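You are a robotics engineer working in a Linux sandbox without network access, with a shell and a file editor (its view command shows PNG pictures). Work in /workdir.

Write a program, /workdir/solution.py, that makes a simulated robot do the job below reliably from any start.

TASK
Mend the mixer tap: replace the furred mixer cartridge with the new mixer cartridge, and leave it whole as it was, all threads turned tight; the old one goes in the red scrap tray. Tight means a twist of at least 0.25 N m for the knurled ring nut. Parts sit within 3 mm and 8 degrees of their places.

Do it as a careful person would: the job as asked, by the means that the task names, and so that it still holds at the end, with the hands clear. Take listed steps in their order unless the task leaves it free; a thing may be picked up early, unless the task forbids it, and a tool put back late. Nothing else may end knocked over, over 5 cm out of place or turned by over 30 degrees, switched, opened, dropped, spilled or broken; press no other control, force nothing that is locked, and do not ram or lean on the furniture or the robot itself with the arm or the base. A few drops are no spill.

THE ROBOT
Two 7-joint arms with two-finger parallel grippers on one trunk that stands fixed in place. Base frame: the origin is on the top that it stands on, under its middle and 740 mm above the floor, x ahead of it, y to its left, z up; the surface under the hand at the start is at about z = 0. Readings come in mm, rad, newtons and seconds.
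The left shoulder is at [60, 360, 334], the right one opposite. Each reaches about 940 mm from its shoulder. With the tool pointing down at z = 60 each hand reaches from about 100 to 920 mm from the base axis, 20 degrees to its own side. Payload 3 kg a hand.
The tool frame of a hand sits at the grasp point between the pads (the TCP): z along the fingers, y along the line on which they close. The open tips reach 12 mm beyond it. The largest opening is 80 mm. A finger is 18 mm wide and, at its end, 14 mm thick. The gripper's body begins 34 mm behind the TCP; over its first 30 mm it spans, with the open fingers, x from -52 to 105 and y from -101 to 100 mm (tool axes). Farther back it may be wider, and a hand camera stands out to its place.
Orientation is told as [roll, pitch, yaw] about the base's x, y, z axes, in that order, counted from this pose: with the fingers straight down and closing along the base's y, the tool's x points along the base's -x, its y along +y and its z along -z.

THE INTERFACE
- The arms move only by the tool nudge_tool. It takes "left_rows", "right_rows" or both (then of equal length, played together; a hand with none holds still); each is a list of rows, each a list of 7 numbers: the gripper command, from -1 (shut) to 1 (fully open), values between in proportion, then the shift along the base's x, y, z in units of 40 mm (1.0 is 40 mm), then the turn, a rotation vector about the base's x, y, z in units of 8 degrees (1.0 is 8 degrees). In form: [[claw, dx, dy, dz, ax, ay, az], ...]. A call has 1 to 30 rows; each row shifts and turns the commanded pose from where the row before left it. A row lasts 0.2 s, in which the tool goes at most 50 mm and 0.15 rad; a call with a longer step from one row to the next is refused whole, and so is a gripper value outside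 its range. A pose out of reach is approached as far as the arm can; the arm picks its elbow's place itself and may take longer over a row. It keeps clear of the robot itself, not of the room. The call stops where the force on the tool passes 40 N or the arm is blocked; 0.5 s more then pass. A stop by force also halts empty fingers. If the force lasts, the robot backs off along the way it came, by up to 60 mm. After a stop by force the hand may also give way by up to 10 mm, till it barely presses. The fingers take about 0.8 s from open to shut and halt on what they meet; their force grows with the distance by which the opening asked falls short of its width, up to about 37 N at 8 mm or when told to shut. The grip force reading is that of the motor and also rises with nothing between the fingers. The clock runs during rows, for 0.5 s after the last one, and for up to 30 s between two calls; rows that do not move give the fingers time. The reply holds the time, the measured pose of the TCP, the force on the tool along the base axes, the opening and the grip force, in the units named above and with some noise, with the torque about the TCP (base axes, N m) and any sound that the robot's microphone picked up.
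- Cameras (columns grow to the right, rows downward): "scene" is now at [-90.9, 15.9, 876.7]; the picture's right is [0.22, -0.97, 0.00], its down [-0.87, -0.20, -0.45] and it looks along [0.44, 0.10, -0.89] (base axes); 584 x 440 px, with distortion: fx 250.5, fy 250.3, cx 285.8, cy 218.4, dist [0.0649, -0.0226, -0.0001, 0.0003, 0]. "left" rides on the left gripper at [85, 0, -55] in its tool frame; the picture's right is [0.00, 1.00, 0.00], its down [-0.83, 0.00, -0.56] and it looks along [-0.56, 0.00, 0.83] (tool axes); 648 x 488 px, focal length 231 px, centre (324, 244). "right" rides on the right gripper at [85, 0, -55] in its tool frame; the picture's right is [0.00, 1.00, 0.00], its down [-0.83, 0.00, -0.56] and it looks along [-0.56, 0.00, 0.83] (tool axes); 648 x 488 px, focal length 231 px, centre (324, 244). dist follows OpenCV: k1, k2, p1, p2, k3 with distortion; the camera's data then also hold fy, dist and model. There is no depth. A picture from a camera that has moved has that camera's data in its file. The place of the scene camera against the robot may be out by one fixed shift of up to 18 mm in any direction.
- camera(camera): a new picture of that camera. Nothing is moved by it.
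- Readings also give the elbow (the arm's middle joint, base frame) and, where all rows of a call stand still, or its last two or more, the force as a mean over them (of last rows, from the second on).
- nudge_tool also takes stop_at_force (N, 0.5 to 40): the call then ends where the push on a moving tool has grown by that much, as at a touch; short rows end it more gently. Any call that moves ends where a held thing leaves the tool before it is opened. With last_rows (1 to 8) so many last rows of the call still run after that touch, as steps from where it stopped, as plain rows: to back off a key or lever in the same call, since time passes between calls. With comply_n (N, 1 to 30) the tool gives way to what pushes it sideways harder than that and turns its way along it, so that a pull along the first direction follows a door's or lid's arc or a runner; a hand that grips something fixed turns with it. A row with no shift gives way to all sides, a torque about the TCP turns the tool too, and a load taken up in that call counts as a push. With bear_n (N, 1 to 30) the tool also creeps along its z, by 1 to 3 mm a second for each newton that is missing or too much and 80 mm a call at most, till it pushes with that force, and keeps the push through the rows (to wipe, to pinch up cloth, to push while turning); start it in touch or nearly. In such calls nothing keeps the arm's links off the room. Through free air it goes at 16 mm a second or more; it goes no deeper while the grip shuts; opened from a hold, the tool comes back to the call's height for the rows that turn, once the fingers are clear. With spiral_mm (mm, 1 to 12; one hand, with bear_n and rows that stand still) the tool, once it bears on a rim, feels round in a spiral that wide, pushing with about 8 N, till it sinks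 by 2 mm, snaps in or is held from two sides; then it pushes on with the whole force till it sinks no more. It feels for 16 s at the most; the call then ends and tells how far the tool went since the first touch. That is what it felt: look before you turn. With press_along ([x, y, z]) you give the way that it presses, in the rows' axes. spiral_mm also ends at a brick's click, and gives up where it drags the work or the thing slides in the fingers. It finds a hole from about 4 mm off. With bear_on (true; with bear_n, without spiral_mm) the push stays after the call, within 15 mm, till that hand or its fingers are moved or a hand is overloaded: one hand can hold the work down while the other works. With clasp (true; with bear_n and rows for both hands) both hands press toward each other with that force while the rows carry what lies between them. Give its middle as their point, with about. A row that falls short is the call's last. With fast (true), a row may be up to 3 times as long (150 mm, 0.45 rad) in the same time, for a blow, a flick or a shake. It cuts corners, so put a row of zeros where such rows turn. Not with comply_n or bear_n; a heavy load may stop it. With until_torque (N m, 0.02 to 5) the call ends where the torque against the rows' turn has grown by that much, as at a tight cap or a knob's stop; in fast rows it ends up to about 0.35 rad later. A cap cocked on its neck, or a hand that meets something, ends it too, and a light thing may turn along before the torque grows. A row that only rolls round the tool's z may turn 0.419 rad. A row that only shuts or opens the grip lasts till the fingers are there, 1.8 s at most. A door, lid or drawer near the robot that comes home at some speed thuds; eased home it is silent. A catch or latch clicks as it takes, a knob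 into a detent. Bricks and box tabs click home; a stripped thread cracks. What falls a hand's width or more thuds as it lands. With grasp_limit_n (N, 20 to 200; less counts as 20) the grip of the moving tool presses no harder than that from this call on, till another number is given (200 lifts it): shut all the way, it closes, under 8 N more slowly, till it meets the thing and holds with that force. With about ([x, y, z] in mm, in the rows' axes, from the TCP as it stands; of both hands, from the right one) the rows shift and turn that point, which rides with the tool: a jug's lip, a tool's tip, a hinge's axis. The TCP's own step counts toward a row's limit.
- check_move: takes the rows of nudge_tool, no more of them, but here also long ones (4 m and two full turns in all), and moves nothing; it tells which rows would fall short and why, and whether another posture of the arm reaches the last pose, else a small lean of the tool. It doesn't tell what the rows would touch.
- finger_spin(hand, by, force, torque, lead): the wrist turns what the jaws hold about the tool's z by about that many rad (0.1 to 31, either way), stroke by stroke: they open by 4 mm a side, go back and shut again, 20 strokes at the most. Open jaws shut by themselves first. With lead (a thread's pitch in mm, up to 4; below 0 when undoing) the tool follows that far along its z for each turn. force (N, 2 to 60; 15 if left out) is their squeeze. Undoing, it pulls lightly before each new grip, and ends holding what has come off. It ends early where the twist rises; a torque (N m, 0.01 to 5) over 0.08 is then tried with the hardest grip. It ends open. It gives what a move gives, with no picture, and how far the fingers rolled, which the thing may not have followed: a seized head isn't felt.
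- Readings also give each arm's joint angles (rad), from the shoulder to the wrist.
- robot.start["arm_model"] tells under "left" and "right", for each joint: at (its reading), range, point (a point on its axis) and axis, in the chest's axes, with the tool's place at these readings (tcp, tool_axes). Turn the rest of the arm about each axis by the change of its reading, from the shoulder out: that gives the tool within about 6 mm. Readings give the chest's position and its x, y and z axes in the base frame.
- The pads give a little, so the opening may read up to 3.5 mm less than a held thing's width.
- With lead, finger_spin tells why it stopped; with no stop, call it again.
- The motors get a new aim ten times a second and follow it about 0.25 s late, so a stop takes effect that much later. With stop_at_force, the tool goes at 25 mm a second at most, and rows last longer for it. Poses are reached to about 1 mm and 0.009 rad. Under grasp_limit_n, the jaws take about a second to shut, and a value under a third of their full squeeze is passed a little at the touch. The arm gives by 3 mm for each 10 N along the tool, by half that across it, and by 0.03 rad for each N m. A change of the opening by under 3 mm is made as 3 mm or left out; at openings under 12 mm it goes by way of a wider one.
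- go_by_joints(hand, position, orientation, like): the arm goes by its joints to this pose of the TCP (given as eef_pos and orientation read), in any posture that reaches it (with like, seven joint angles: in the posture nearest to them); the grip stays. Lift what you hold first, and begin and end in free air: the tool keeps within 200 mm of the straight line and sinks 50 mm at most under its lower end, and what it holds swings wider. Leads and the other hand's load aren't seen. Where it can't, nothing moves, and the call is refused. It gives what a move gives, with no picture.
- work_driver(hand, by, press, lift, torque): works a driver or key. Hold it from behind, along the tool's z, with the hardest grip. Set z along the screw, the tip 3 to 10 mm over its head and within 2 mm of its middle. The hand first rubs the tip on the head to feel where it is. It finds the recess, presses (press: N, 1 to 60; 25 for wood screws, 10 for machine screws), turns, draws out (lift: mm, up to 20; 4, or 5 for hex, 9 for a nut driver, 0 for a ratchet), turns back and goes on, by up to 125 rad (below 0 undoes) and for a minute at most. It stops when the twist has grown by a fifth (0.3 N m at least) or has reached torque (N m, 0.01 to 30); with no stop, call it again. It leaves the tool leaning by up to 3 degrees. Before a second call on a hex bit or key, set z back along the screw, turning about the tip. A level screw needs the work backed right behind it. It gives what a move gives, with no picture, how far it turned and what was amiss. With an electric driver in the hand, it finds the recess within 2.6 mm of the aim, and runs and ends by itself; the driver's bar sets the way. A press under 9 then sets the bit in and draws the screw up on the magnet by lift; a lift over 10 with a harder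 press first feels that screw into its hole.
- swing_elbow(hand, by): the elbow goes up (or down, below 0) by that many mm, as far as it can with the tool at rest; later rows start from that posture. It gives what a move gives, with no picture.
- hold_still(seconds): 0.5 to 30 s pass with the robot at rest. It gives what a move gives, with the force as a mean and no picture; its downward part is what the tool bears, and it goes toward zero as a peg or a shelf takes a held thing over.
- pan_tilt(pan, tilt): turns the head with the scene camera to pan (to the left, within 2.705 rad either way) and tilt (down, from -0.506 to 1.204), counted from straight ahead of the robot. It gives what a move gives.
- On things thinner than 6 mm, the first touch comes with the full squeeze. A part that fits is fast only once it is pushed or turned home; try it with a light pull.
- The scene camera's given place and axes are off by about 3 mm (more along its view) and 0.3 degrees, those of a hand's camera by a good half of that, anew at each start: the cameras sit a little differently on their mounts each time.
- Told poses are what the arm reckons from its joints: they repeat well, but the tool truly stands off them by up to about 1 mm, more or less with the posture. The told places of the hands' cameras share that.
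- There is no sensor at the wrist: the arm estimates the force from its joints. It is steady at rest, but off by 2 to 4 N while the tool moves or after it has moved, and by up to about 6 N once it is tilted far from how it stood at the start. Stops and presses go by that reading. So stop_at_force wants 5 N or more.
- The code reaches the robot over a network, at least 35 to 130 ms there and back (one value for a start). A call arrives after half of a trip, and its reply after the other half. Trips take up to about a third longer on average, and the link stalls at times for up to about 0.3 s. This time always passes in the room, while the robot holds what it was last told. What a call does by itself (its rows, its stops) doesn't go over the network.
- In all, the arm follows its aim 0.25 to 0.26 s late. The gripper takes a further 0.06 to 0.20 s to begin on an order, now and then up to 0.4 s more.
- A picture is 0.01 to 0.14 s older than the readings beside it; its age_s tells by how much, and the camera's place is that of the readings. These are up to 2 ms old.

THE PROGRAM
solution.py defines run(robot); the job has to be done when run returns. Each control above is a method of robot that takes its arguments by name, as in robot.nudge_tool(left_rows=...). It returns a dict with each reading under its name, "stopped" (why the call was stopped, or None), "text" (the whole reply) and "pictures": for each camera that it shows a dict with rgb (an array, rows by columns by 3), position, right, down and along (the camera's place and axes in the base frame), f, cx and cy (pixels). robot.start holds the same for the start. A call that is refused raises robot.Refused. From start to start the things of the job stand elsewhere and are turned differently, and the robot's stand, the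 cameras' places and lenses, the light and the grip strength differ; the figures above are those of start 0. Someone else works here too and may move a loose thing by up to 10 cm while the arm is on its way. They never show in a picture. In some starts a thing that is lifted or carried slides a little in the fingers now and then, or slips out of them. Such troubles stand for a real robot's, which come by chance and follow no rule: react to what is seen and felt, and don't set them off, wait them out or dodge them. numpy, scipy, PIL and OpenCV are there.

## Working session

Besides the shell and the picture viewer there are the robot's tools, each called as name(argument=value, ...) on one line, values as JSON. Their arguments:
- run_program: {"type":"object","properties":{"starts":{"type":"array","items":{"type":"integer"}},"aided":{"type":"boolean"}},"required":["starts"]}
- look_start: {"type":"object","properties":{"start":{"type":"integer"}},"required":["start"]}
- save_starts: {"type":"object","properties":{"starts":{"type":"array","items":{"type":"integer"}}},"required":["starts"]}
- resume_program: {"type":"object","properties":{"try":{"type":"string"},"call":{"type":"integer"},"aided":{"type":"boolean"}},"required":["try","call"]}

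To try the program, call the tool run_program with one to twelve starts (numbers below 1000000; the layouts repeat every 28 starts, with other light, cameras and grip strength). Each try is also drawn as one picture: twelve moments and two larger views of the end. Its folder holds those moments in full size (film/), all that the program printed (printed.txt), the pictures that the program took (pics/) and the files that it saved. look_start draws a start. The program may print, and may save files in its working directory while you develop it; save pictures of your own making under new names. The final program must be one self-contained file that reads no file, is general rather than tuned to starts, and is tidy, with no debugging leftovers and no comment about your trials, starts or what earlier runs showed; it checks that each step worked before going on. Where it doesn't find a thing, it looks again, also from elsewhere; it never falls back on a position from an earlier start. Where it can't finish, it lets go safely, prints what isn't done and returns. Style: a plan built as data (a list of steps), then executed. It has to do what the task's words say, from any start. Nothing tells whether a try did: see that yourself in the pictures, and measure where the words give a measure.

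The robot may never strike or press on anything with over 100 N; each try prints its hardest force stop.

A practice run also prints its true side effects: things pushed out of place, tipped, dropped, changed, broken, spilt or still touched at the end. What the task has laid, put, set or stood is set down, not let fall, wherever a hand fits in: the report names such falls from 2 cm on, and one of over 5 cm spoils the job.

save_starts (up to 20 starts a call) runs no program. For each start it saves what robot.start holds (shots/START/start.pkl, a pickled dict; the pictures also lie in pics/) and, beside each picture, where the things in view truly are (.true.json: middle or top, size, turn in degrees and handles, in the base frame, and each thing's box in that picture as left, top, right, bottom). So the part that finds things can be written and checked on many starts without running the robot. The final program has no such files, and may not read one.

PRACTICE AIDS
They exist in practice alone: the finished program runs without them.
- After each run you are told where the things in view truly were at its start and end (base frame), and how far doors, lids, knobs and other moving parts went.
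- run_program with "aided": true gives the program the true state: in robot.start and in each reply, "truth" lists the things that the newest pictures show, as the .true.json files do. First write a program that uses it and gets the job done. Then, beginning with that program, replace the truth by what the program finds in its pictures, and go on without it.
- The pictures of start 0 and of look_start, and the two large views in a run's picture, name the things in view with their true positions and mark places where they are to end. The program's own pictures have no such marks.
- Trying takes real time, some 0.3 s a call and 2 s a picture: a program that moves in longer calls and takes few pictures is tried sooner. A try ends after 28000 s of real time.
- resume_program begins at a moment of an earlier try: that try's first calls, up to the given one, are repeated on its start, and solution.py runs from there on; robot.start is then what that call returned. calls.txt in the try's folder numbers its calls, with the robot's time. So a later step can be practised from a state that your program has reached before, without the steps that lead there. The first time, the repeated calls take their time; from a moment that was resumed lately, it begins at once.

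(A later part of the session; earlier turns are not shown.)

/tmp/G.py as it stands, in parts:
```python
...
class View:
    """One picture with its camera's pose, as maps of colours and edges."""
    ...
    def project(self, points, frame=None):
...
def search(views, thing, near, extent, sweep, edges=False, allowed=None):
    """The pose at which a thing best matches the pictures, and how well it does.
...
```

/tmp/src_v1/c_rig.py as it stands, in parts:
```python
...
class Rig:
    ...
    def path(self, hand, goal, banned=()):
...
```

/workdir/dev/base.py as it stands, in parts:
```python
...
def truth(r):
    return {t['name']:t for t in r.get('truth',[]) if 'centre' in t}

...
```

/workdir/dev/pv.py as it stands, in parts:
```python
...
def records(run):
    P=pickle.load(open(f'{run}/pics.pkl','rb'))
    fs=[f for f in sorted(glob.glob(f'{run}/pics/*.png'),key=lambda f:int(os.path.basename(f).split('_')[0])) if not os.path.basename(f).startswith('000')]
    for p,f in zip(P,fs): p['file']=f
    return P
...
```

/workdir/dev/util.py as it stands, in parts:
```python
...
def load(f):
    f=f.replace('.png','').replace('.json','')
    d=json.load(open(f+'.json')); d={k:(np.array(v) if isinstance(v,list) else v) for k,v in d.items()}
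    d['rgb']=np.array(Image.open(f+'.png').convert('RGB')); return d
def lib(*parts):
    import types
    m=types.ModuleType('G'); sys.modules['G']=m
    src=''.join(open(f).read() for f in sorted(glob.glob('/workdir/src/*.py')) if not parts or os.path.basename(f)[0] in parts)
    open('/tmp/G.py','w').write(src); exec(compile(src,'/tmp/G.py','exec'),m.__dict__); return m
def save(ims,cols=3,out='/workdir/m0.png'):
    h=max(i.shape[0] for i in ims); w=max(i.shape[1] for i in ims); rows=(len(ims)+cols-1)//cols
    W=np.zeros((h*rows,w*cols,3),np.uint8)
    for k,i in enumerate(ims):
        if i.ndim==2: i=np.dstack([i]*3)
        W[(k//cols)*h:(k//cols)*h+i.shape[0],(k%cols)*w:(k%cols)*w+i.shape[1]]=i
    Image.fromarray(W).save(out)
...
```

View /workdir/m0.png

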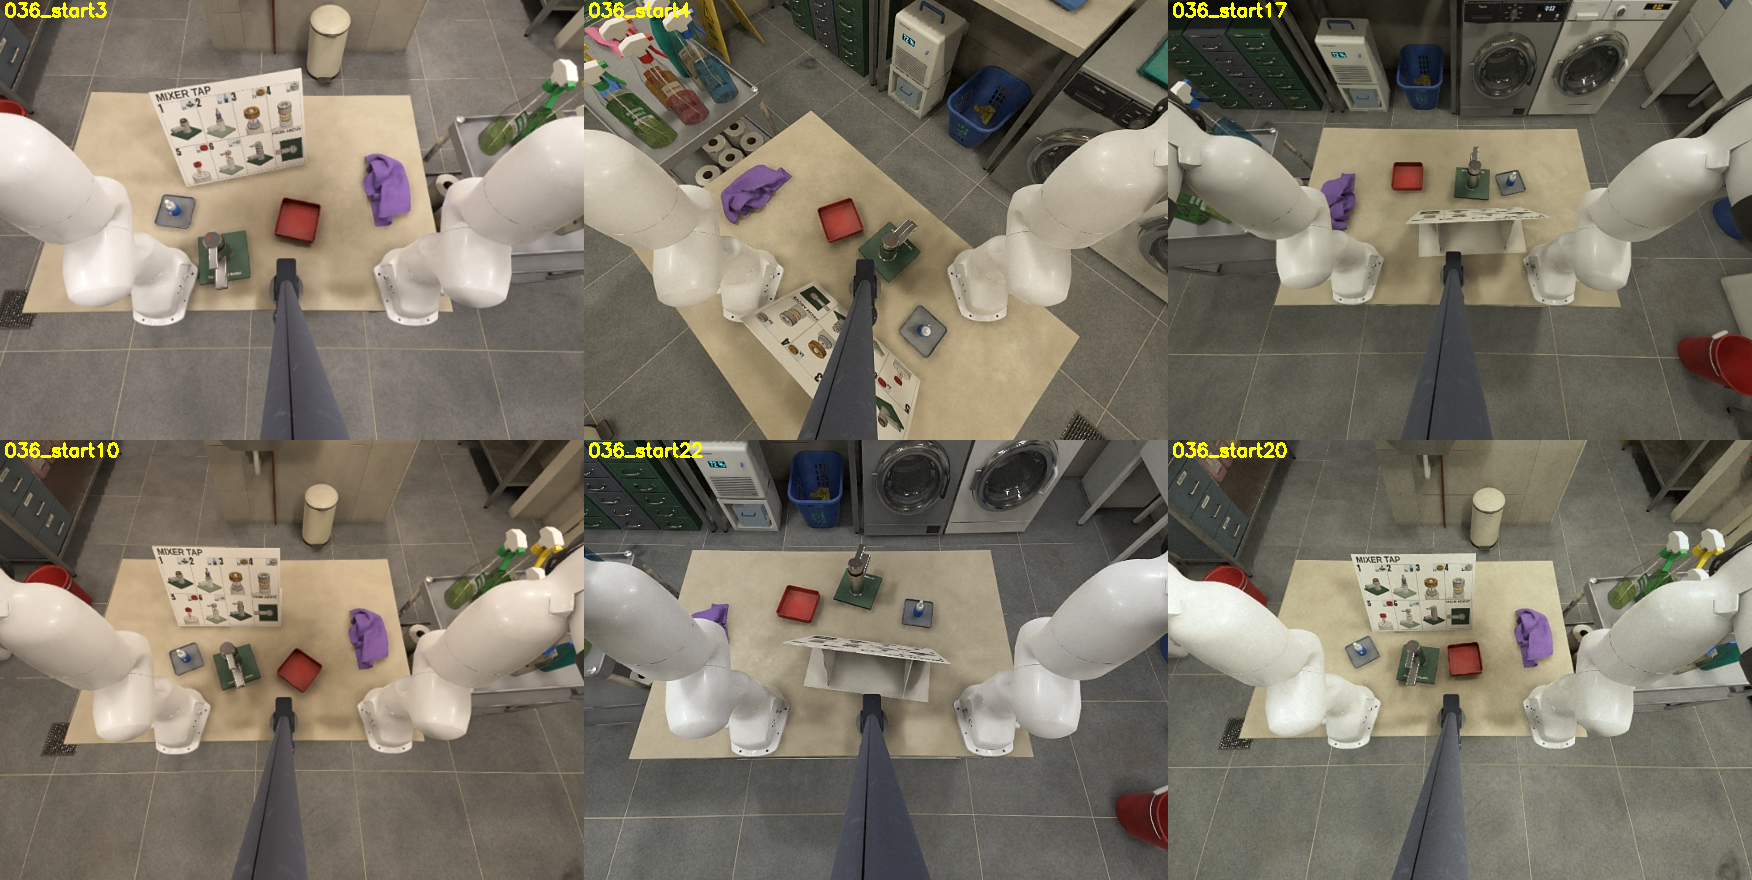

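```bash
cd /workdir; cat > /tmp/ray.py <<'E'
import sys; sys.path.insert(0,'/workdir/dev')
from util import *
from pv import records
G=lib()
np.set_printoptions(precision=0,suppress=True)
def ray(run,px):
    P=records('runs/'+run); p=[p for p in P if p['cam']=='scene'][0]
    d=load(p['file'])
    K=np.array([[d['f'],0,d['cx']],[0,d.get('fy',d['f']),d['cy']],[0,0,1]])
    u=cv2.undistortPoints(np.array([[px]],float),K,np.array(d['dist'],float))[0,0]
    v=u[0]*d['right']+u[1]*d['down']+d['along']
    print(run,px,[d['position']+v*(z-d['position'][2])/v[2] for z in (0,100,150,200,300,350,400,450)])
ray('036_start3',(566,66)); ray('036_start3',(490,143)); ray('036_start3',(412,95)); ray('036_start3',(451,310))
ray('036_start10',(516,535-440)); ray('036_start10',(458,598-440)); ray('036_start10',(549,533-440));ray('036_start10',(388,559-440));
ray('036_start4',(635-584,42)); ray('036_start4',(665-584,140)); ray('036_start4',(810-584,112));ray('036_start4',(665-584,225))
E
python3 /tmp/ray.py; sed -n 606,614p runs/036_start3/log.txt | cut -c1-200
```

```text
036_start3 (566, 66) [array([  880., -1092.,     0.]), array([ 767., -966.,  100.]), array([ 711., -904.,  150.]), array([ 655., -841.,  200.]), array([ 543., -716.,  300.]), array([ 487., -653.,  350.]), array([ 430., -590.,  400.]), array([ 374., -527.,  450.])]
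036_start3 (490, 143) [array([ 527., -720.,    0.]), array([ 455., -637.,  100.]), array([ 419., -596.,  150.]), array([ 383., -554.,  200.]), array([ 312., -472.,  300.]), array([ 276., -430.,  350.]), array([ 240., -389.,  400.]), array([ 204., -347.,  450.])]
036_start3 (412, 95) [array([ 749., -483.,    0.]), array([ 651., -427.,  100.]), array([ 603., -400.,  150.]), array([ 554., -372.,  200.]), array([ 457., -316.,  300.]), array([ 408., -289.,  350.]), array([ 360., -261.,  400.]), array([ 311., -233.,  450.])]
036_start3 (451, 310) [array([ -39., -470.,    0.]), array([ -46., -416.,  100.]), array([ -49., -389.,  150.]), array([ -52., -362.,  200.]), array([ -59., -308.,  300.]), array([ -62., -281.,  350.]), array([ -66., -254.,  400.]), array([ -69., -227.,  450.])]
036_start10 (516, 95) [array([  861., -1075.,     0.]), array([ 751., -952.,  100.]), array([ 696., -890.,  150.]), array([ 641., -828.,  200.]), array([ 531., -705.,  300.]), array([ 476., -643.,  350.]), array([ 421., -581.,  400.]), array([ 366., -519.,  450.])]
036_start10 (458, 158) [array([ 517., -728.,    0.]), array([ 446., -644.,  100.]), array([ 411., -603.,  150.]), array([ 376., -561.,  200.]), array([ 305., -477.,  300.]), array([ 270., -435.,  350.]), array([ 234., -393.,  400.]), array([ 199., -352.,  450.])]
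036_start10 (549, 93) [array([  872., -1231.,     0.]), array([  761., -1089.,   100.]), array([  705., -1019.,   150.]), array([ 649., -948.,  200.]), array([ 538., -807.,  300.]), array([ 482., -736.,  350.]), array([ 426., -665.,  400.]), array([ 371., -594.,  450.])]
036_start10 (388, 119) [array([ 733., -469.,    0.]), array([ 637., -416.,  100.]), array([ 590., -389.,  150.]), array([ 542., -362.,  200.]), array([ 447., -308.,  300.]), array([ 399., -281.,  350.]), array([ 351., -254.,  400.]), array([ 304., -227.,  450.])]
036_start4 (51, 42) [array([1099., 1064.,    0.]), array([962., 942., 100.]), array([893., 880., 150.]), array([824., 819., 200.]), array([687., 697., 300.]), array([618., 636., 350.]), array([549., 575., 400.]), array([481., 514., 450.])]
036_start4 (81, 140) [array([567., 793.,  -0.]), array([491., 702., 100.]), array([453., 656., 150.]), array([414., 611., 200.]), array([338., 520., 300.]), array([300., 474., 350.]), array([262., 429., 400.]), array([224., 383., 450.])]
036_start4 (226, 112) [array([715., 248.,   0.]), array([622., 220., 100.]), array([575., 205., 150.]), array([529., 191., 200.]), array([435., 163., 300.]), array([388., 148., 350.]), array([342., 134., 400.]), array([295., 120., 450.])]
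036_start4 (81, 225) [array([217., 699.,   0.]), array([181., 619., 100.]), array([163., 579., 150.]), array([145., 539., 200.]), array([109., 458., 300.]), array([ 91., 418., 350.]), array([ 73., 378., 400.]), array([ 54., 338., 450.])]
    sight [322.0 -192.5 0.0 h-0.0 t0.0] moved 3.3 ERR nut: 1.0 0.5 0.0 0.0 tilt 0 0.4s
===== put the ring nut on
>> pick_up nut
#339 go_by l  -> t595.3 p[474.1 -92.2 345.6] o[  1.6   -1.09 -16.1 ] F[ 1.3  0.9 -0.4] M-0.06 w72.4 q[ 0.76  0.19  0.08  1.79 -0.05  1.16  0.58] 
#340 go_by l  -> t597.9 p[313.8 315.2 763.4] o[  0.17  -0.06 -55.98] F[ 1.6  2.3 -3. ] M-0.05 w72.4 q[ 0.18 -0.45 -0.    1.3  -0.01  2.29 -0.8 ] 
#341 go_by r  -> t601.5 p[ 404.8 -599.7  456.8] o[ 89.09  34.78 149.31] F[-1.1 -1.6  1.4] M-0.04 w72.6 q[-1.4  -0.57  1.16  2.39 -1.    1.49 -2.05] 
#342 go_by r  -> t602.5 p[ 412.1 -601.8  432.8] o[ 86.92  28.71 150.52] F[-3.7  4.5  7.3] M-0.16 w63.1 q[-1.41 -0.53  1.18  2.4  -1.01  1.45 -2.11] STOP stopped (right hand): the force on the tool pas
FAILED Failure('the right arm was stopped on its way: stopped (right hand): the force on the tool passed its limit at 40 N (the readings are from after the stop); the commanded pose is now the measure
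===== put the ring nut on
```

```bash
cd /workdir; sed -n '/>> hand_over/,/#350/p' runs/036_start3/log.txt | grep -v "fit \|PIC\|search" | cut -c1-210
```

```text
>> hand_over
#313 nudge l g72 d[0. 0. 0.] r[0. 0. 0.] n1  -> t541.4 p[315.1 314.7 762.9] o[ -0.23   0.   -55.81] F[ 1.8  0.8 -1.5] M0.01 w71.9  
#314 go_by l  -> t543.2 p[310.1 482.8 769.9] o[ -0.29  -0.23 -19.6 ] F[2.5 0.9 0.4] M0.1 w71.9 q[-0.41 -0.37 -0.03  1.21 -0.01  2.31 -0.78] 
#315 go_by l  -> t546.2 p[-50.8 664.4 779.7] o[-0.23  0.   64.  ] F[ 2.7  2.7 -0.5] M0.12 w71.9 q[-1.84 -0.2  -0.06  1.   -0.01  2.34 -0.79] 
#316 go_by r  -> t549.5 p[449.8  -0.1 480.3] o[ 89.9  -29.79   0.  ] F[-1.6  0.8  2.6] M-0.25 w48.4 q[ 0.47 -0.31 -0.01  2.43  1.81  1.19 -1.12] 
#317 go_by l  -> t551.5 p[233.1 699.1 683.4] o[-25.38  -2.98  45.49] F[ 0.7  0.8 -1.3] M-0.02 w71.9 q[-1.19 -0.27 -0.13  1.46  0.43  2.09 -0.34] 
#318 go_by l  -> t552.9 p[401.8 578.8 626.5] o[-46.12   6.7   37.41] F[ 0.3  1.8 -1.3] M0.09 w71.9 q[-0.83 -0.32 -0.11  1.78  0.76  1.93 -0.04] 
#319 go_by l  -> t555.2 p[449.6 168.  481. ] o[-89.38  70.02   0.69] F[ 3.1 -1.3  1.9] M-0.31 w71.9 q[ 0.17 -0.44 -0.19  2.55  1.5   1.52  0.68] 
#320 nudge l g72 d[ -0.02 -79.89  -0.66] r[-0.05  0.03  0.07] n4  -> t556.6 p[449.1  88.6 479.6] o[-89.27  69.9    0.69] F[2.2 1.6 2.5] M-0.19 w71.9  
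    sight_held in hand [-1.14  0.64  4.21] ERR nut: 0.7 -6.0 35.0 0.0 tilt 89 0.6s
#322 nudge l g72 d[  0.81 -26.59   1.55] r[-0.07  0.1   0.13] n2  -> t558.2 p[450.5  62.3 481.7] o[-89.32  69.9    0.8 ] F[0.3 2.4 1.2] M0.08 w71.9  
#323 nudge l g72 d[  0.1  -40.29  -0.64] r[-0.1   0.16  0.05] n11 stop_at_force=9 -> t561.0 p[450.7  21.3 480.3] o[-89.32  69.9    0.8 ] F[0.8 3.1 1.8] M-0.1 w71.9  
#324 nudge l g0 d[0. 0. 0.] r[0. 0. 0.] n1  -> t562.6 p[450.2  21.4 480. ] o[-90.13  69.9    0.  ] F[0.2 2.4 2.3] M-0.1 w48.4  
#325 nudge r g72 d[0. 0. 0.] r[0. 0. 0.] n1  -> t563.6 p[450.2  -0.2 479.8] o[ 89.9  -29.79   0.11] F[-1.9  2.3  3.5] M-0.2 w72.6  
#326 nudge r g72 d[   0.17 -150.      0.23] r[0. 0. 0.] n8  -> t565.8 p[ 450.3 -150.1  479.9] o[ 89.9  -29.79   0.  ] F[-2.   3.6  3.6] M-0.19 w72.6  
#327 go_by r  -> t567.6 p[ 490.8 -409.4  581.7] o[ 58.9  -39.08   4.01] F[-1.7  3.6  4.9] M-0.17 w72.6 q[-0.34 -0.37 -0.19  2.09  1.06  1.71 -0.98] 
#328 go_by r  -> t569.1 p[ 399.2 -591.8  635. ] o[ 35.41 -29.62  -0.11] F[-1.6  2.3  3.3] M-0.26 w72.6 q[-0.79 -0.32 -0.16  1.76  0.73  1.9  -0.92] 
#329 go_by r  -> t571.5 p[ -51.2 -664.1  779.6] o[  0.     0.   -64.11] F[-0.4 -0.2  0.8] M-0.01 w72.6 q[-1.84 -0.2  -0.05  1.   -0.02  2.34 -0.79] 
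>> park
#330 nudge l g0 d[-129.45 -211.31 -392.51] r[ 77.56 -54.15 -54.61] n24  -> t580.3 p[ 321.4 -189.9   86.7] o[-0.34  0.11 -0.23] F[ 1.   4.6 -0.5] M0.02 w48.4  
    get_to True left side 180 lean 0 merit 23 at [320.0 -190.0 0.0 h0.0 t0.0] 0.1s
    sight_held in hand [-0.12  0.53 17.72] ERR nut: -0.5 0.5 3.0 0.0 tilt 1 0.5s
>> set_down
#333 nudge l g0 d[ -0.88  -0.38 -38.98] r[0.22 0.05 0.04] n2  -> t581.9 p[ 319.8 -190.2   47.8] o[ 0.11  0.11 -0.11] F[1.7 1.7 0.4] M0.05 w48.4  
#334 nudge l g0 d[  0.     0.   -37.08] r[0. 0. 0.] n10 stop_at_force=7.0 -> t584.5 p[ 320.5 -191.2   20. ] o[-0.17  0.11 -0.17] F[-0.5  1.4 -0.9] M-0.01 w48.4  STOP stopped in row 10 (left hand): the force on 
#335 nudge l g0 d[ 0.    0.   -9.28] r[0. 0. 0.] n3 stop_at_force=7.0 -> t585.6 p[ 320.3 -190.5   19.8] o[-0.17  0.11 -0.17] F[ 0.8  1.2 -0.6] M-0.03 w48.4  STOP stopped in row 3 (left hand): the force on the t
#336 nudge l g72 d[0. 0. 0.] r[0. 0. 0.] n1  -> t586.7 p[ 320.3 -190.5   19.7] o[-0.17  0.11 -0.17] F[ 0.6  1.1 -1.4] M-0.08 w72.4  
#337 nudge l g72 d[  0.     0.   108.02] r[0. 0. 0.] n6  -> t588.5 p[ 319.8 -190.   128.3] o[-0.17  0.11 -0.17] F[ 1.1  1.7 -3.6] M-0.29 w72.4  
    sight [322.0 -192.5 0.0 h-0.0 t0.0] moved 3.3 ERR nut: 1.0 0.5 0.0 0.0 tilt 0 0.4s
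===== put the ring nut on
>> pick_up nut
#339 go_by l  -> t595.3 p[474.1 -92.2 345.6] o[  1.6   -1.09 -16.1 ] F[ 1.3  0.9 -0.4] M-0.06 w72.4 q[ 0.76  0.19  0.08  1.79 -0.05  1.16  0.58] 
#340 go_by l  -> t597.9 p[313.8 315.2 763.4] o[  0.17  -0.06 -55.98] F[ 1.6  2.3 -3. ] M-0.05 w72.4 q[ 0.18 -0.45 -0.    1.3  -0.01  2.29 -0.8 ] 
#341 go_by r  -> t601.5 p[ 404.8 -599.7  456.8] o[ 89.09  34.78 149.31] F[-1.1 -1.6  1.4] M-0.04 w72.6 q[-1.4  -0.57  1.16  2.39 -1.    1.49 -2.05] 
#342 go_by r  -> t602.5 p[ 412.1 -601.8  432.8] o[ 86.92  28.71 150.52] F[-3.7  4.5  7.3] M-0.16 w63.1 q[-1.41 -0.53  1.18  2.4  -1.01  1.45 -2.11] STOP stopped (right hand): the force on the tool passed its li
FAILED Failure('the right arm was stopped on its way: stopped (right hand): the force on the tool passed its limit at 40 N (the readings are from after the stop); the commanded pose is now the measured one') ['
===== put the ring nut on
>> pick_up nut
#343 go_by l  -> t608.8 p[477.5 149.9 623. ] o[  0.29   0.11 -39.48] F[ 1.1  1.8 -0.6] M0.15 w72.4 q[ 0.46 -0.18  0.01  1.51 -0.    1.81 -0.22] 
#344 go_by l  -> t612.1 p[ 321.9 -193.   127.8] o[ 0.11  0.11 -0.11] F[ 0.3  0.2 -1.3] M0.02 w72.4 q[ 1.11  0.47  0.02  1.98 -0.01  0.69  1.13] 
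    get_to True left side 180 lean 0 merit 25 at [322.0 -192.5 0.0 h-0.0 t0.0] 0.1s
    sight [321.8 -192.8 0.0 h-0.0 t0.0] moved 0.3 ERR nut: 0.8 0.2 0.0 0.0 tilt 0 0.5s
#347 nudge l g72 d[  0.    0.  -90.3] r[0. 0. 0.] n23 stop_at_force=9 -> t617.9 p[ 322.4 -193.    38.6] o[ 0.    0.11 -0.11] F[ 2.2  2.  -2.8] M0.06 w72.4  
    sight [322.6 -192.4 0.0 h-0.0 t0.0] moved 0.9 ERR nut: 1.6 0.6 0.0 0.0 tilt 0 0.1s
#349 nudge l g72 d[ 0.13  0.33 -0.66] r[-0.   -0.07  0.07] n1  -> t618.9 p[ 322.3 -192.    37.7] o[ 0.11  0.11 -0.11] F[ 1.6  1.5 -3. ] M-0.01 w72.4  
#350 nudge l g72 d[ 0.19 -0.27 -0.12] r[-0.07 -0.07  0.07] n1  -> t619.6 p[ 322.1 -192.2   38. ] o[ 0.11  0.11 -0.11] F[ 1.8  1.5 -3.3] M-0.04 w72.4  
```

```bash
cd /workdir; sed -n '/===== find the lug/,/>> recover/p' runs/036_start6/log.txt | cut -c1-230 | head -20; grep -h "    examine" runs/03[3-6]*/log.txt | awk '{print $NF, $(NF-1)}' | awk '{printf "%s ", $2}'; echo; cat > /tmp/ex.py <<'E'
import re,glob,numpy as np
rows=[]
for f in sorted(glob.glob('/workdir/runs/03[4-6]*/log.txt')):
    name=None; truth={}
    for l in open(f):
        if l.startswith('>> recover'): name=l.split('recover ')[1].strip()
        if ' PIC ' in l:
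            for m in re.finditer(r'([a-z ]{3,5})\((-?\d+),(-?\d+),(-?\d+),h(-?\d+),t(\d+)\)',l): truth[m.group(1).strip()]=tuple(map(int,m.groups()[1:]))
        if l.startswith('    examine'):
            m=re.search(r'-> \[(\S+) (\S+) (\S+) .*up(\S+) score (\S+)',l); x,y,z,up,s=map(float,m.groups())
            t=truth.get(name[:5].strip())
            rows.append((s,name,round(np.hypot(x-t[0],y-t[1])) if t else None,t[4] if t else None,up,f.split('/')[-2]))
for r in sorted(rows,key=lambda r:r[0]):
    if .95<r[0]<1.45: print(r)
E
python3 /tmp/ex.py
```

```text
===== find the lug of the new cartridge
#221 go_by l  -> t363.5 p[-195.2  802.   703.4] o[ 0.   -0.23 74.2 ] F[ 0.8 -1.6  0.4] M0.15 w80.1 q[-2.02  0.24 -0.11  0.72  0.04  2.18 -0.81] 
#222 go_by r  -> t366.0 p[245.8 350.9 179.8] o[  0.23 -24.92 119.98] F[ 1.3 -1.1 -0.1] M-0.11 w47.6 q[ 0.7   0.75  0.67  1.68 -0.17  0.56 -0.8 ] 
    get_to True right side -60 lean 25 merit 70 at [215.4 403.0 4.0 h0.0 t0.0] 0.1s
#224 PIC right tap(146,189,0,h-180,t0) new c(220,414,4,h-174,t0) lever(420,-188,0,h-240,t0) shrou(280,211,0,h-210,t0) scrap(232,-12,0,h-177,t0) grey (221,414,0,h-174,t0) leafl(470,129,0,h-164,t0)
      search [225.4 403.0 4.0 h32.4 t0.0] s0.85
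      fit [215.4 403.0 4.0 h0.0 t0.0] -> [213.2 407.2 4.0 h16.3 t0.0] q0.18 
      fit [225.4 403.0 4.0 h32.4 t0.0] -> [223.9 406.6 4.0 h22.6 t0.0] q0.27 
FAILED Failure('the new cartridge is not to be seen') ['find_lug:1266', 'sight:1202']
>> recover new cartridge
===== find the lug of the new cartridge
#259 go_by l  -> t440.0 p[444.  489.8 134.7] o[   0.11   -0.11 -147.48] F[-1.3 -0.1  1.3] M0.1 w47.6 q[-0.37 -0.02  0.04  2.71  0.01  0.45 -2.9 ] 
    get_to True left side -30 lean 0 merit 81 at [380.1 449.7 0.0 h62.4 t0.0] 0.1s
#261 PIC left tap(146,189,0,h-180,t0) new c(379,451,0,h-120,t0) ring(300,131,0,h30,t0) lever(420,-188,0,h-240,t0) shrou(280,211,0,h-210,t0) scrap(232,-12,0,h-177,t0) grey (221,414,0,h-174,t0) leafl(470,129,0,h-164,t0)
      search [382.0 454.1 0.0 h69.0 t0.0] s0.93
      fit [380.1 449.7 0.0 h62.4 t0.0] -> [381.4 453.1 0.0 h59.7 t0.0] q0.82 
      fit [382.0 454.1 0.0 h69.0 t0.0] -> [381.4 453.1 0.0 h59.9 t0.0] q0.81 
    sight [381.4 453.1 0.0 h59.7 t0.0] moved 3.6 ERR new cartridge: 2.6 1.8 0.0 -0.3 tilt 0 0.7s
#262 go_by l  -> t443.8 p[434.  557.3 408. ] o[  -0.11    0.   -126.11] F[ 0.3 -1.3  0.5] M0.07 w47.6 q[-0.47 -0.43 -0.01  2.31 -0.01  1.26 -2.68] 
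#263 go_by l  -> t444.9 p[384.7 592.7 529.5] o[   0.      0.   -106.17] F[-0.1  0.1  1.3] M0.09 w47.6 q[-0.65 -0.48  0.02  2.05  0.01  1.57 -2.49] 
1.80 2.14 2.16 2.16 2.16 2.15 2.14 2.15 1.64 1.49 1.48 1.56 1.70 1.77 1.47 1.64 1.52 1.45 1.64 1.49 1.67 2.19 1.61 1.62 1.99 1.71 0.81 0.89 1.53 1.58 0.87 0.87 0.85 1.10 0.69 0.67 0.64 0.64 0.68 0.86 0.89 0.58 1.64 1.84 1.03 1.65 1.11 1.19 1.43 2.11 1.58 0.71 0.85 1.97 1.84 1.83 1.86 1.82 1.84 1.85 0.81 1.80 0.81 0.82 0.83 0.82 0.57 1.03 0.84 0.79 0.86 1.00 0.86 0.68 1.09 0.69 0.80 0.74 0.79 0.78 0.82 0.85 0.69 0.89 0.80 0.87 0.97 0.76 0.92 0.94 0.86 0.88 0.78 0.60 0.98 0.80 0.73 0.83 0.89 0.81 0.82 1.05 0.84 0.76 0.84 0.77 0.79 0.72 0.59 0.56 0.81 0.61 0.81 0.91 0.92 0.64 0.66 1.08 0.70 0.63 0.59 0.70 0.86 0.76 0.81 0.79 0.91 0.72 0.87 0.88 0.74 0.79 0.82 0.61 0.97 0.78 0.95 0.82 0.85 0.75 1.21 0.60 0.80 0.86 0.91 0.57 1.08 1.65 1.64 1.62 1.63 1.60 1.57 1.65 1.60 1.42 1.40 1.41 1.41 1.38 1.41 1.42 1.12 1.30 1.32 1.33 0.99 0.82 1.02 1.08 0.85 1.02 0.86 0.73 0.82 1.11 0.99 0.65 2.07 1.82 1.92 1.63 1.66 1.52 1.85 1.79 0.62 1.54 1.54 1.59 
(0.97, 'shroud', 2289, 90, -0.1, '035_start22')
(0.97, 'shroud', 2273, 90, -0.51, '035_start22')
(0.98, 'shroud', 2152, 90, 0.14, '035_start22')
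(0.99, 'lever', 108, 0, 0.14, '036_start10')
(0.99, 'lever', 205, 0, 0.52, '036_start10')
(1.0, 'shroud', 2241, 90, 0.1, '035_start22')
(1.02, 'lever', 138, 0, 0.02, '036_start10')
(1.02, 'lever', 214, 0, -0.04, '036_start10')
(1.03, 'lever', 121, 90, 0.05, '035_start16')
(1.03, 'shroud', 2233, 90, -0.39, '035_start22')
(1.05, 'shroud', 2241, 90, -0.05, '035_start22')
(1.08, 'shroud', 2237, 90, 0.42, '035_start22')
(1.08, 'lever', 222, 176, 0.3, '035_start3')
(1.08, 'lever', 125, 0, -0.01, '036_start10')
(1.09, 'shroud', 2238, 90, -0.01, '035_start22')
(1.1, 'old cartridge', 36, 59, 0.48, '035_start0')
(1.11, 'lever', 56, 176, -1.0, '035_start16')
(1.11, 'lever', 240, 0, -0.58, '036_start10')
(1.12, 'lever', 1, 0, 1.0, '036_start10')
(1.19, 'lever', 57, 176, -0.99, '035_start16')
(1.21, 'shroud', 2329, 90, 0.63, '035_start22')
(1.3, 'lever', 1, 0, 1.0, '036_start10')
(1.32, 'lever', 1, 0, 1.0, '036_start10')
(1.33, 'lever', 1, 0, 1.0, '036_start10')
(1.38, 'shroud', 2, 180, -1.0, '035_start4')
(1.4, 'shroud', 2, 180, -0.99, '035_start4')
(1.41, 'shroud', 1, 180, -0.99, '035_start4')
(1.41, 'shroud', 2, 180, -0.99, '035_start4')
(1.41, 'shroud', 2, 180, -0.99, '035_start4')
(1.42, 'shroud', 2, 180, -1.0, '035_start4')
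(1.42, 'shroud', 2, 180, -0.99, '035_start4')
(1.43, 'lever', 57, 176, -1.0, '035_start16')
```

```bash
cd /workdir; ls runs/036_start3; for r in runs/036*; do grep " PIC " $r/log.txt | tail -1 | grep -o "tap([^)]*)\|lever([^)]*)\|ring([^)]*)\|new c([^)]*)\|shrou([^)]*)" | tr '\n' ' '; grep "STEM" $r/log.txt | tail -1 | cut -c1-70; done; cat runs/036_start3/printed.txt | head -30
```

```text
calls.txt
film
film.png
log.txt
pics
pics.pkl
printed.txt
solution.py
state1.pkl
state2.pkl
tap(226,185,0,h-161,t0) new c(225,185,75,h-161,t0) ring(226,186,127,h-161,t0) lever(225,185,133,h-161,t2) shrou(226,185,93,h-161,t0)     sight_stem STEM ERR new cartridge: 1.5 0.2 -0.0 0.2 tilt 0 0.1s
tap(169,130,0,h-178,t0) new c(168,130,75,h-177,t0) lever(168,130,133,h-177,t2) shrou(169,130,93,h-180,t0)     sight_stem STEM ERR new cartridge: -0.2 -1.1 -0.0 -0.5 tilt 0 0.0s
tap(121,206,0,h-154,t0) new c(120,207,75,h-154,t0) lever(120,207,133,h-155,t2) shrou(121,206,93,h-154,t0)     sight_stem STEM ERR new cartridge: 0.5 -0.8 -0.0 -1.4 tilt 0 0.1s
tap(390,-79,0,h-4,t0) new c(391,-79,75,h-4,t0) ring(391,-79,127,h86,t180) lever(390,-79,133,h-4,t2) shrou(390,-79,93,h-10,t0)     sight_stem STEM ERR new cartridge: 0.2 1.1 -0.0 -1.0 tilt 0 0.1s
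tap(135,179,0,h-169,t0) new c(135,178,75,h-167,t0) ring(135,179,127,h-166,t0) lever(135,178,133,h-167,t2) shrou(135,179,93,h-169,t0)     sight_stem STEM ERR new cartridge: -0.7 0.4 -0.0 0.7 tilt 0 0.1s
tap(227,131,0,h-187,t0) new c(227,131,75,h-187,t0) lever(228,132,133,h-187,t2) shrou(228,131,93,h-37,t0)     sight_stem STEM ERR new cartridge: 1.8 -0.1 -0.0 -2.0 tilt 0 0.1s
tap(505,53,0,h-18,t0) new c(506,53,75,h-18,t0) lever(505,53,133,h-18,t2) shrou(505,54,93,h-18,t0)     sight_stem STEM ERR new cartridge: -0.4 -0.8 -0.0 -1.4 tilt 0 0.0s
tap(110,193,0,h-171,t0) new c(110,193,75,h-171,t0) ring(111,193,127,h-173,t0) lever(111,193,133,h-172,t2) shrou(111,193,93,h-172,t0)     sight_stem STEM ERR new cartridge: 0.4 -0.6 -0.0 -1.6 tilt 0 0.0s
tap(117,-71,0,h-48,t0) new c(117,-71,75,h-48,t0) lever(117,-71,133,h-48,t2) shrou(117,-71,93,h-48,t0)     sight_stem STEM ERR new cartridge: -0.3 0.6 -0.0 -0.5 tilt 0 0.1s
tap(133,174,0,h-170,t0) new c(133,173,75,h-170,t0) lever(133,174,133,h-170,t2) shrou(133,174,93,h-170,t0)     sight_stem STEM ERR new cartridge: -0.7 0.3 -0.0 -0.2 tilt 0 0.1s
tap(146,189,0,h-181,t0) new c(146,188,75,h-181,t0) lever(146,188,133,h-181,t2) shrou(146,189,93,h-120,t0)     sight_stem STEM ERR new cartridge: 0.3 0.2 -0.0 0.5 tilt 0 0.1s
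tap(191,146,0,h-166,t0) new c(191,146,75,h-168,t0) ring(191,146,127,h-165,t0) lever(191,146,133,h-168,t2) shrou(191,146,93,h-162,t0)     sight_stem STEM ERR new cartridge: -0.4 -0.1 -0.0 -0.7 tilt 0 0.1s
Trying to put the ring nut on: the nut has left the fingers.
Trying to put the ring nut on: the right arm was stopped on its way: stopped (right hand): the force on the tool passed its limit at 40 N (the readings are from after the stop); the commanded pose is now the measured one.
The tap is mended.
```

```bash
cd /workdir; grep " PIC " runs/036_start17/log.txt | grep -o "^#[0-9]* PIC [a-z]*\| ring([^)]*)" | tr '\n' ' ' | sed 's/#/\n#/g' | grep ring | awk '{print $1,$3,$4}' | tr '\n' ';'; cat runs/036_start17/printed.txt; python3 - <<'E'
import pickle
P=pickle.load(open('/workdir/runs/036_start17/pics.pkl','rb'))
for t in P[-1]['truth']: print(t)
E
```

```text
#58 left ring(390,-79,127,h-4,t0);#60 left ring(390,-79,127,h-4,t0);#75 left ring(603,-143,0,h-178,t180);#78 left ring(603,-143,0,h-178,t180);#83 right ring(603,-143,0,h-178,t180);#89 left ring(603,-143,0,h-178,t180);#91 left ring(603,-143,0,h-178,t180);#100 left ring(603,-143,0,h-178,t180);#106 left ring(603,-143,0,h-178,t180);#109 left ring(603,-143,0,h-178,t180);#111 left ring(603,-143,0,h-178,t180);#144 left ring(603,-143,0,h-178,t180);#146 left ring(603,-143,0,h-178,t180);#174 left ring(603,-143,0,h-178,t180);#176 left ring(603,-143,0,h-178,t180);#190 left ring(603,-143,0,h-178,t180);#196 left ring(603,-143,0,h-178,t180);#199 left ring(603,-143,0,h-178,t180);#201 left ring(603,-143,0,h-178,t180);#211 left ring(603,-143,0,h-178,t180);#217 left ring(603,-143,0,h-178,t180);#220 left ring(603,-143,0,h-178,t180);#223 left ring(603,-143,0,h-178,t180);#225 left ring(603,-143,0,h-178,t180);#237 left ring(603,-143,0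,h-178,t180);#239 left ring(603,-143,0,h-178,t180);#246 left ring(603,-143,0,h-178,t180);#250 left ring(603,-143,0,h-178,t180);#252 left ring(603,-143,0,h-178,t180);#256 left ring(603,-143,0,h-178,t180);#259 left ring(603,-143,0,h-178,t180);#261 left ring(603,-143,0,h-178,t180);#269 left ring(603,-143,0,h-178,t180);#271 left ring(603,-143,0,h-178,t180);#283 left ring(603,-143,0,h-178,t180);#287 left ring(603,-143,0,h-178,t180);#289 left ring(603,-143,0,h-178,t180);#330 left ring(603,-143,0,h-178,t180);#332 left ring(603,-143,0,h-178,t180);#372 left ring(603,-143,0,h-178,t180);#374 left ring(603,-143,0,h-178,t180);#396 left ring(603,-143,0,h-178,t180);#400 left ring(603,-143,0,h-178,t180);#402 left ring(603,-143,0,h-178,t180);#411 left ring(603,-143,0,h-178,t180);#414 left ring(603,-143,0,h-178,t180);#420 right ring(603,-143,0,h-178,t180);#426 left ring(603,-143,0,h-178,t180);#428 left ring(603,-143,0,h-178,t180);#436 left ring(603,-143,0,h-178,t180);#439 left ring(603,-143,0,h-178,t180);#457 left ring(603,-143,0,h-178,t180);#461 left ring(603,-143,0,h-178,t180);#463 left ring(603,-143,0,h-178,t180);#476 left ring(391,-78,203,h88,t180);#478 left ring(391,-78,159,h88,t180);#495 left ring(391,-79,127,h86,t180);#499 left ring(391,-79,127,h86,t180);#501 left ring(391,-79,127,h86,t180);#513 left ring(391,-79,127,h86,t180);#516 left ring(391,-79,127,h86,t180);#532 left ring(391,-79,127,h86,t180);Trying to take the stop ring off: the ring has left the fingers.
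Trying to put the ring nut on: the nut is not to be seen.
Trying to put the shroud on: the shroud has left the fingers.
The tap is mended.
{'name': 'mixer tap', 'centre': [417.0, -81.0, 53.0], 'size': [150.0, 185.0, 105.0], 'yaw': 86.0, 'tilt': 0, 'foot_top_z': [0.0, 105.0]}
{'name': 'new mixer cartridge', 'centre': [392.0, -79.0, 114.0], 'size': [35.0, 38.0, 79.0], 'yaw': 86.0, 'tilt': 0, 'foot_top_z': [75.0, 154.0]}
{'name': 'stop ring', 'centre': [391.0, -79.0, 132.0], 'size': [24.0, 24.0, 10.0], 'yaw': 176.0, 'tilt': 180, 'foot_top_z': [127.0, 137.0]}
{'name': 'tap lever', 'centre': [418.0, -81.0, 150.0], 'size': [48.0, 104.0, 36.0], 'yaw': 86.0, 'tilt': 2, 'foot_top_z': [130.0, 170.0]}
{'name': 'chrome shroud', 'centre': [390.0, -79.0, 109.0], 'size': [55.0, 55.0, 31.0], 'yaw': 80.0, 'tilt': 0, 'foot_top_z': [93.0, 124.0]}
{'name': 'red scrap tray', 'top': [429.0, 203.0, 4.0], 'size': [118.0, 118.0], 'yaw': 90.0}
{'name': 'leaflet', 'centre': [181.0, -70.0, 133.0], 'size': [420.0, 193.0, 265.0], 'yaw': 93.0, 'tilt': 0, 'foot_top_z': [0.0, 265.0]}
{'name': 'grey spares tray', 'centre': [404.0, -246.0, 6.0], 'size': [110.0, 110.0, 12.0], 'yaw': 104.0, 'tilt': 0, 'foot_top_z': [0.0, 12.0]}
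{'name': 'red scrap tray', 'centre': [429.0, 203.0, 15.0], 'size': [130.0, 130.0, 30.0], 'yaw': 90.0, 'tilt': 0, 'foot_top_z': [0.0, 30.0]}
```

```bash
cd /workdir; cat > /tmp/rg.py <<'E'
import sys; sys.path.insert(0,'/workdir/dev')
from util import *
from pv import records
G=lib(); ims=[]
def crop(run,n,half=28,S=7):
    P=records('runs/'+run); p=[p for p in P if p['n']>=n][0]
    d=load(p['file']); v=G.View(d,p['mount'])
    t=[t for t in p['truth'] if t['name']=='stop ring'][0]
    c=np.clip(v.project(np.array([t['centre']]))[0].astype(int),half,v.size-half); o=c-half
    im=cv2.resize(d['rgb'][o[1]:o[1]+2*half,o[0]:o[0]+2*half],None,fx=S,fy=S,interpolation=cv2.INTER_CUBIC)
    im=np.ascontiguousarray(im[::-1,::-1]); cv2.putText(im,f"{run[-2:]} {p['n']} t{t['tilt']} y{t['yaw']}",(4,16),0,.6,(255,255,0),2); ims.append(im)
for n in (60,463,476,478): crop('036_start17',n)
for run in ('036_start22','036_start4'):
    P=records('runs/'+run)
    c=[p['n'] for p in P if p['cam']!='scene' and any(t['name']=='stop ring' for t in p['truth']) and np.linalg.norm(p['tool'][:3,3]-[t for t in p['truth'] if t['name']=='stop ring'][0]['centre'])<40]
    for n in c[:4]: crop(run,n)
save(ims,4)
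E
python3 /tmp/rg.py
```

```text
(no output)
```

View /workdir/m0.png

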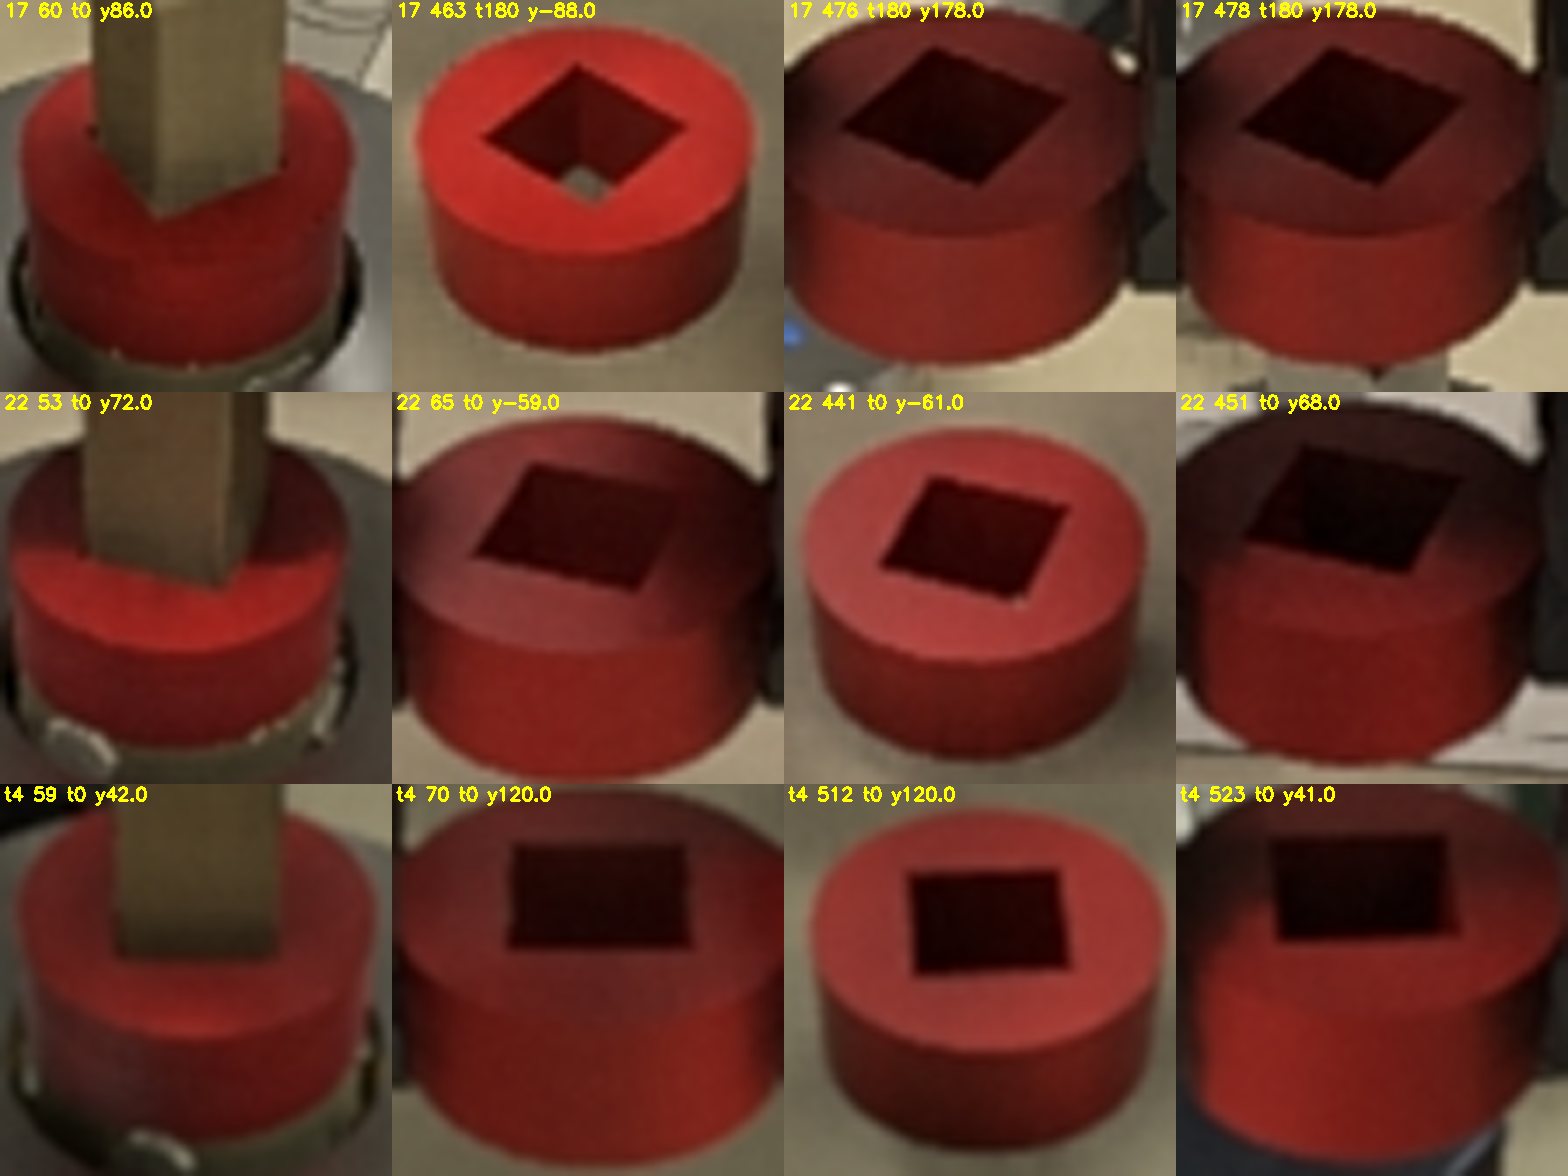

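```bash
cd /workdir; for r in 17 22; do echo "--- $r"; sed -n '/===== put the stop ring on/,/>> check_on_tap/p' runs/036_start$r/log.txt | sed -n '/>> put_on/,$p' | grep "nudge" | tail -14 | cut -c1-220 | sed 's/r\[[ 0.-]*\]//'; done; echo; sed -n '/===== take the stop ring/,/>> park/p' runs/036_start22/log.txt | grep nudge | tail -4 | cut -c1-200;  grep -h "heard" runs/036*/log.txt | grep -o "heard: [a-z ,]*" | sort | uniq -c
```

```text
--- 17
#479 nudge l g0 d[ 0.47 -0.57 -0.12] r[ 0.05  0.04 -1.9 ] n1  -> t742.1 p[391.2 -78.6 171.7] o[-0.11  0.   29.68] F[ 2.2  0.4 -0.7] M-0.08 w22.6  
#480 nudge l g0 d[  0.     0.   -34.79]  n9 stop_at_force=7.0 -> t743.4 p[390.3 -78.2 166.1] o[-0.11  0.   29.68] F[0.8 1.1 0.1] M-0.08 w22.6  STOP stopped in row 3 (left hand): the force on the tool changed b
#481 nudge l g0 d[  0.     0.   -29.19]  n8 stop_at_force=7.0 -> t745.8 p[390.2 -78.4 139.7] o[-0.11  0.   29.68] F[ 0.4 -0.1  1.7] M0.01 w22.6  STOP stopped in row 8 (left hand): the force on the tool changed
#482 nudge l g0 d[ 0.    0.   -2.79]  n1 stop_at_force=7.0 -> t746.8 p[390.2 -78.4 139.7] o[-0.11  0.   29.68] F[0.3 0.8 0.7] M0.0 w22.6  STOP stopped in row 1 (left hand): the force on the tool changed by as 
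#483 nudge l g0 d[ 0.03  0.08 -1.5 ]  n1  -> t747.5 p[390.3 -78.5 139.7] o[ 0.    0.   29.62] F[-2.9  1.9  3.5] M-0.01 w22.6  
#484 nudge l g0 d[-0.29  0.19 -1.5 ]  n1  -> t748.3 p[390.2 -78.5 139.7] o[-0.17  0.   29.62] F[-0.9 -0.1  6.9] M-0.01 w22.6  
#485 nudge l g0 d[-0.09 -0.01 -1.5 ]  n1  -> t749.0 p[390.2 -78.5 139.7] o[-0.17  0.   29.62] F[-1.6  0.9  9.6] M0.0 w22.6  
#486 nudge l g0 d[-0.16  0.09 -1.5 ]  n1  -> t749.8 p[390.3 -78.5 139.7] o[-0.17  0.   29.62] F[-2.8  2.3 14.3] M0.01 w22.6  
#487 nudge l g0 d[-0.28  0.23 -1.5 ]  n1  -> t750.6 p[390.3 -78.6 139.6] o[-0.17  0.   29.62] F[-3.3  3.3 17.3] M0.0 w22.6  
#488 nudge l g0 d[-0.33  0.33 -0.94]  n1  -> t751.3 p[390.3 -78.6 139.6] o[-0.29  0.   29.62] F[-0.9  3.1 18.9] M-0.03 w22.6  
#489 nudge l g0 d[-0.09  0.31 -0.62]  n1  -> t752.0 p[390.2 -78.6 139.6] o[-0.4   0.   29.62] F[-1.   0.9 20.3] M0.0 w22.6  
#490 nudge l g0 d[-0.1   0.09 -0.6 ]  n1  -> t752.8 p[390.2 -78.6 139.6] o[-0.4   0.   29.62] F[-1.3  1.1 20.8] M0.0 w22.6  
#491 nudge l g0 d[-0.13  0.11 -0.6 ]  n1  -> t753.5 p[390.2 -78.6 139.6] o[-0.4   0.   29.62] F[-1.8  2.  23. ] M0.0 w22.6  
#492 nudge l g47 d[0. 0. 0.]  n1  -> t755.4 p[390.2 -78.5 139.5] o[-0.4   0.   29.62] F[-0.4 -0.4  0.7] M-0.08 w46.7  
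--- 22
#457 nudge r g0 d[  0.     0.   -35.02]  n9 stop_at_force=7.0 -> t676.8 p[505.8  53.7 140.4] o[  -0.23    0.   -178.99] F[-0.8  0.1  1.6] M0.25 w22.3  STOP stopped in row 9 (right hand): the force on the tool 
#458 nudge r g0 d[ 0.    0.   -3.02]  n1 stop_at_force=7.0 -> t678.0 p[505.9  53.7 140.4] o[  -0.23    0.   -178.99] F[-1.   0.2  1.3] M0.24 w22.3  STOP stopped in row 1 (right hand): the force on the tool cha
#459 nudge r g0 d[-0.1   0.02 -1.5 ]  n1  -> t678.8 p[505.9  53.7 140.4] o[  -0.23    0.   -178.99] F[-1.6 -0.1  3.3] M0.23 w22.3  
#460 nudge r g0 d[-0.16 -0.01 -1.5 ]  n1  -> t679.5 p[505.8  53.7 140.4] o[  -0.23    0.11 -179.11] F[-0.4 -0.6  6.8] M0.21 w22.3  
#461 nudge r g0 d[-0.04 -0.06 -1.5 ]  n1  -> t680.3 p[505.8  53.8 140.3] o[  -0.23    0.11 -179.11] F[-1.1 -1.4  8.9] M0.22 w22.3  
#462 nudge r g0 d[-0.11 -0.14 -1.5 ]  n1  -> t681.1 p[505.8  53.8 140.3] o[  -0.23    0.23 -179.11] F[-2.4 -2.8 13.2] M0.23 w22.3  
#463 nudge r g0 d[-0.24 -0.28 -1.5 ]  n1  -> t681.9 p[505.9  53.8 140.3] o[  -0.23    0.23 -179.11] F[-3.2 -3.5 15.3] M0.22 w22.3  
#464 nudge r g0 d[-0.32 -0.35 -1.34]  n1  -> t682.6 p[505.9  53.8 140.3] o[  -0.23    0.29 -178.99] F[-3.9 -2.4 18.9] M0.22 w22.3  
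#465 nudge r g0 d[-0.39 -0.24 -0.62]  n1  -> t683.4 p[505.9  53.8 140.3] o[  -0.29    0.4  -179.11] F[-1.3 -1.6 18.2] M0.23 w22.3  
#466 nudge r g0 d[-0.13 -0.16 -0.76]  n1  -> t684.2 p[505.9  53.8 140.3] o[  -0.17    0.4  -179.11] F[-1.9 -2.2 20.3] M0.23 w22.3  
#467 nudge r g0 d[-0.19 -0.22 -0.6 ]  n1  -> t685.0 p[505.9  53.7 140.3] o[  -0.29    0.52 -179.11] F[-1.8 -0.2 21.8] M0.22 w22.3  
#468 nudge r g0 d[-0.18 -0.02 -0.6 ]  n1  -> t685.7 p[505.9  53.7 140.3] o[  -0.29    0.52 -178.99] F[-1.7 -0.3 21.6] M0.22 w22.3  
#469 nudge r g0 d[-0.17 -0.03 -0.6 ]  n1  -> t686.5 p[506.   53.7 139.4] o[  -0.17    0.52 -179.22] F[-3.  -2.7 23.5] M0.07 w22.3  
#470 nudge r g47 d[0. 0. 0.]  n1  -> t688.6 p[505.9  53.6 139.1] o[  -0.17    0.52 -179.22] F[-1.1 -0.5  0.5] M-0.13 w46.4  

#58 nudge r g47 d[  0.    0.  -17.1] r[0. 0. 0.] n5 stop_at_force=9 -> t90.6 p[506.6  53.1 139.8] o[   0.     -0.17 -178.42] F[-1.4  0.9  0.1] M0.42 w46.8  
#59 nudge r g0 d[0. 0. 0.] r[0. 0. 0.] n1  -> t91.8 p[506.6  53.4 140. ] o[   0.     -0.17 -178.42] F[-1.4  1.9  0.2] M0.44 w22.3  
#60 nudge r g0 d[ 0.  0. 40.] r[0. 0. 0.] n10  -> t94.4 p[506.1  52.9 180. ] o[   0.     -0.17 -178.42] F[-0.3 -0.7  0.9] M-0.07 w22.3  
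#61 nudge r g0 d[ 0.  0. 35.] r[0. 0. 0.] n2  -> t95.3 p[505.7  53.  214.1] o[   0.     -0.29 -178.42] F[-0.3 -0.3  1. ] M0.14 w22.3  
     12 heard: pop 
     12 heard: snap 
      4 heard: thud 
```

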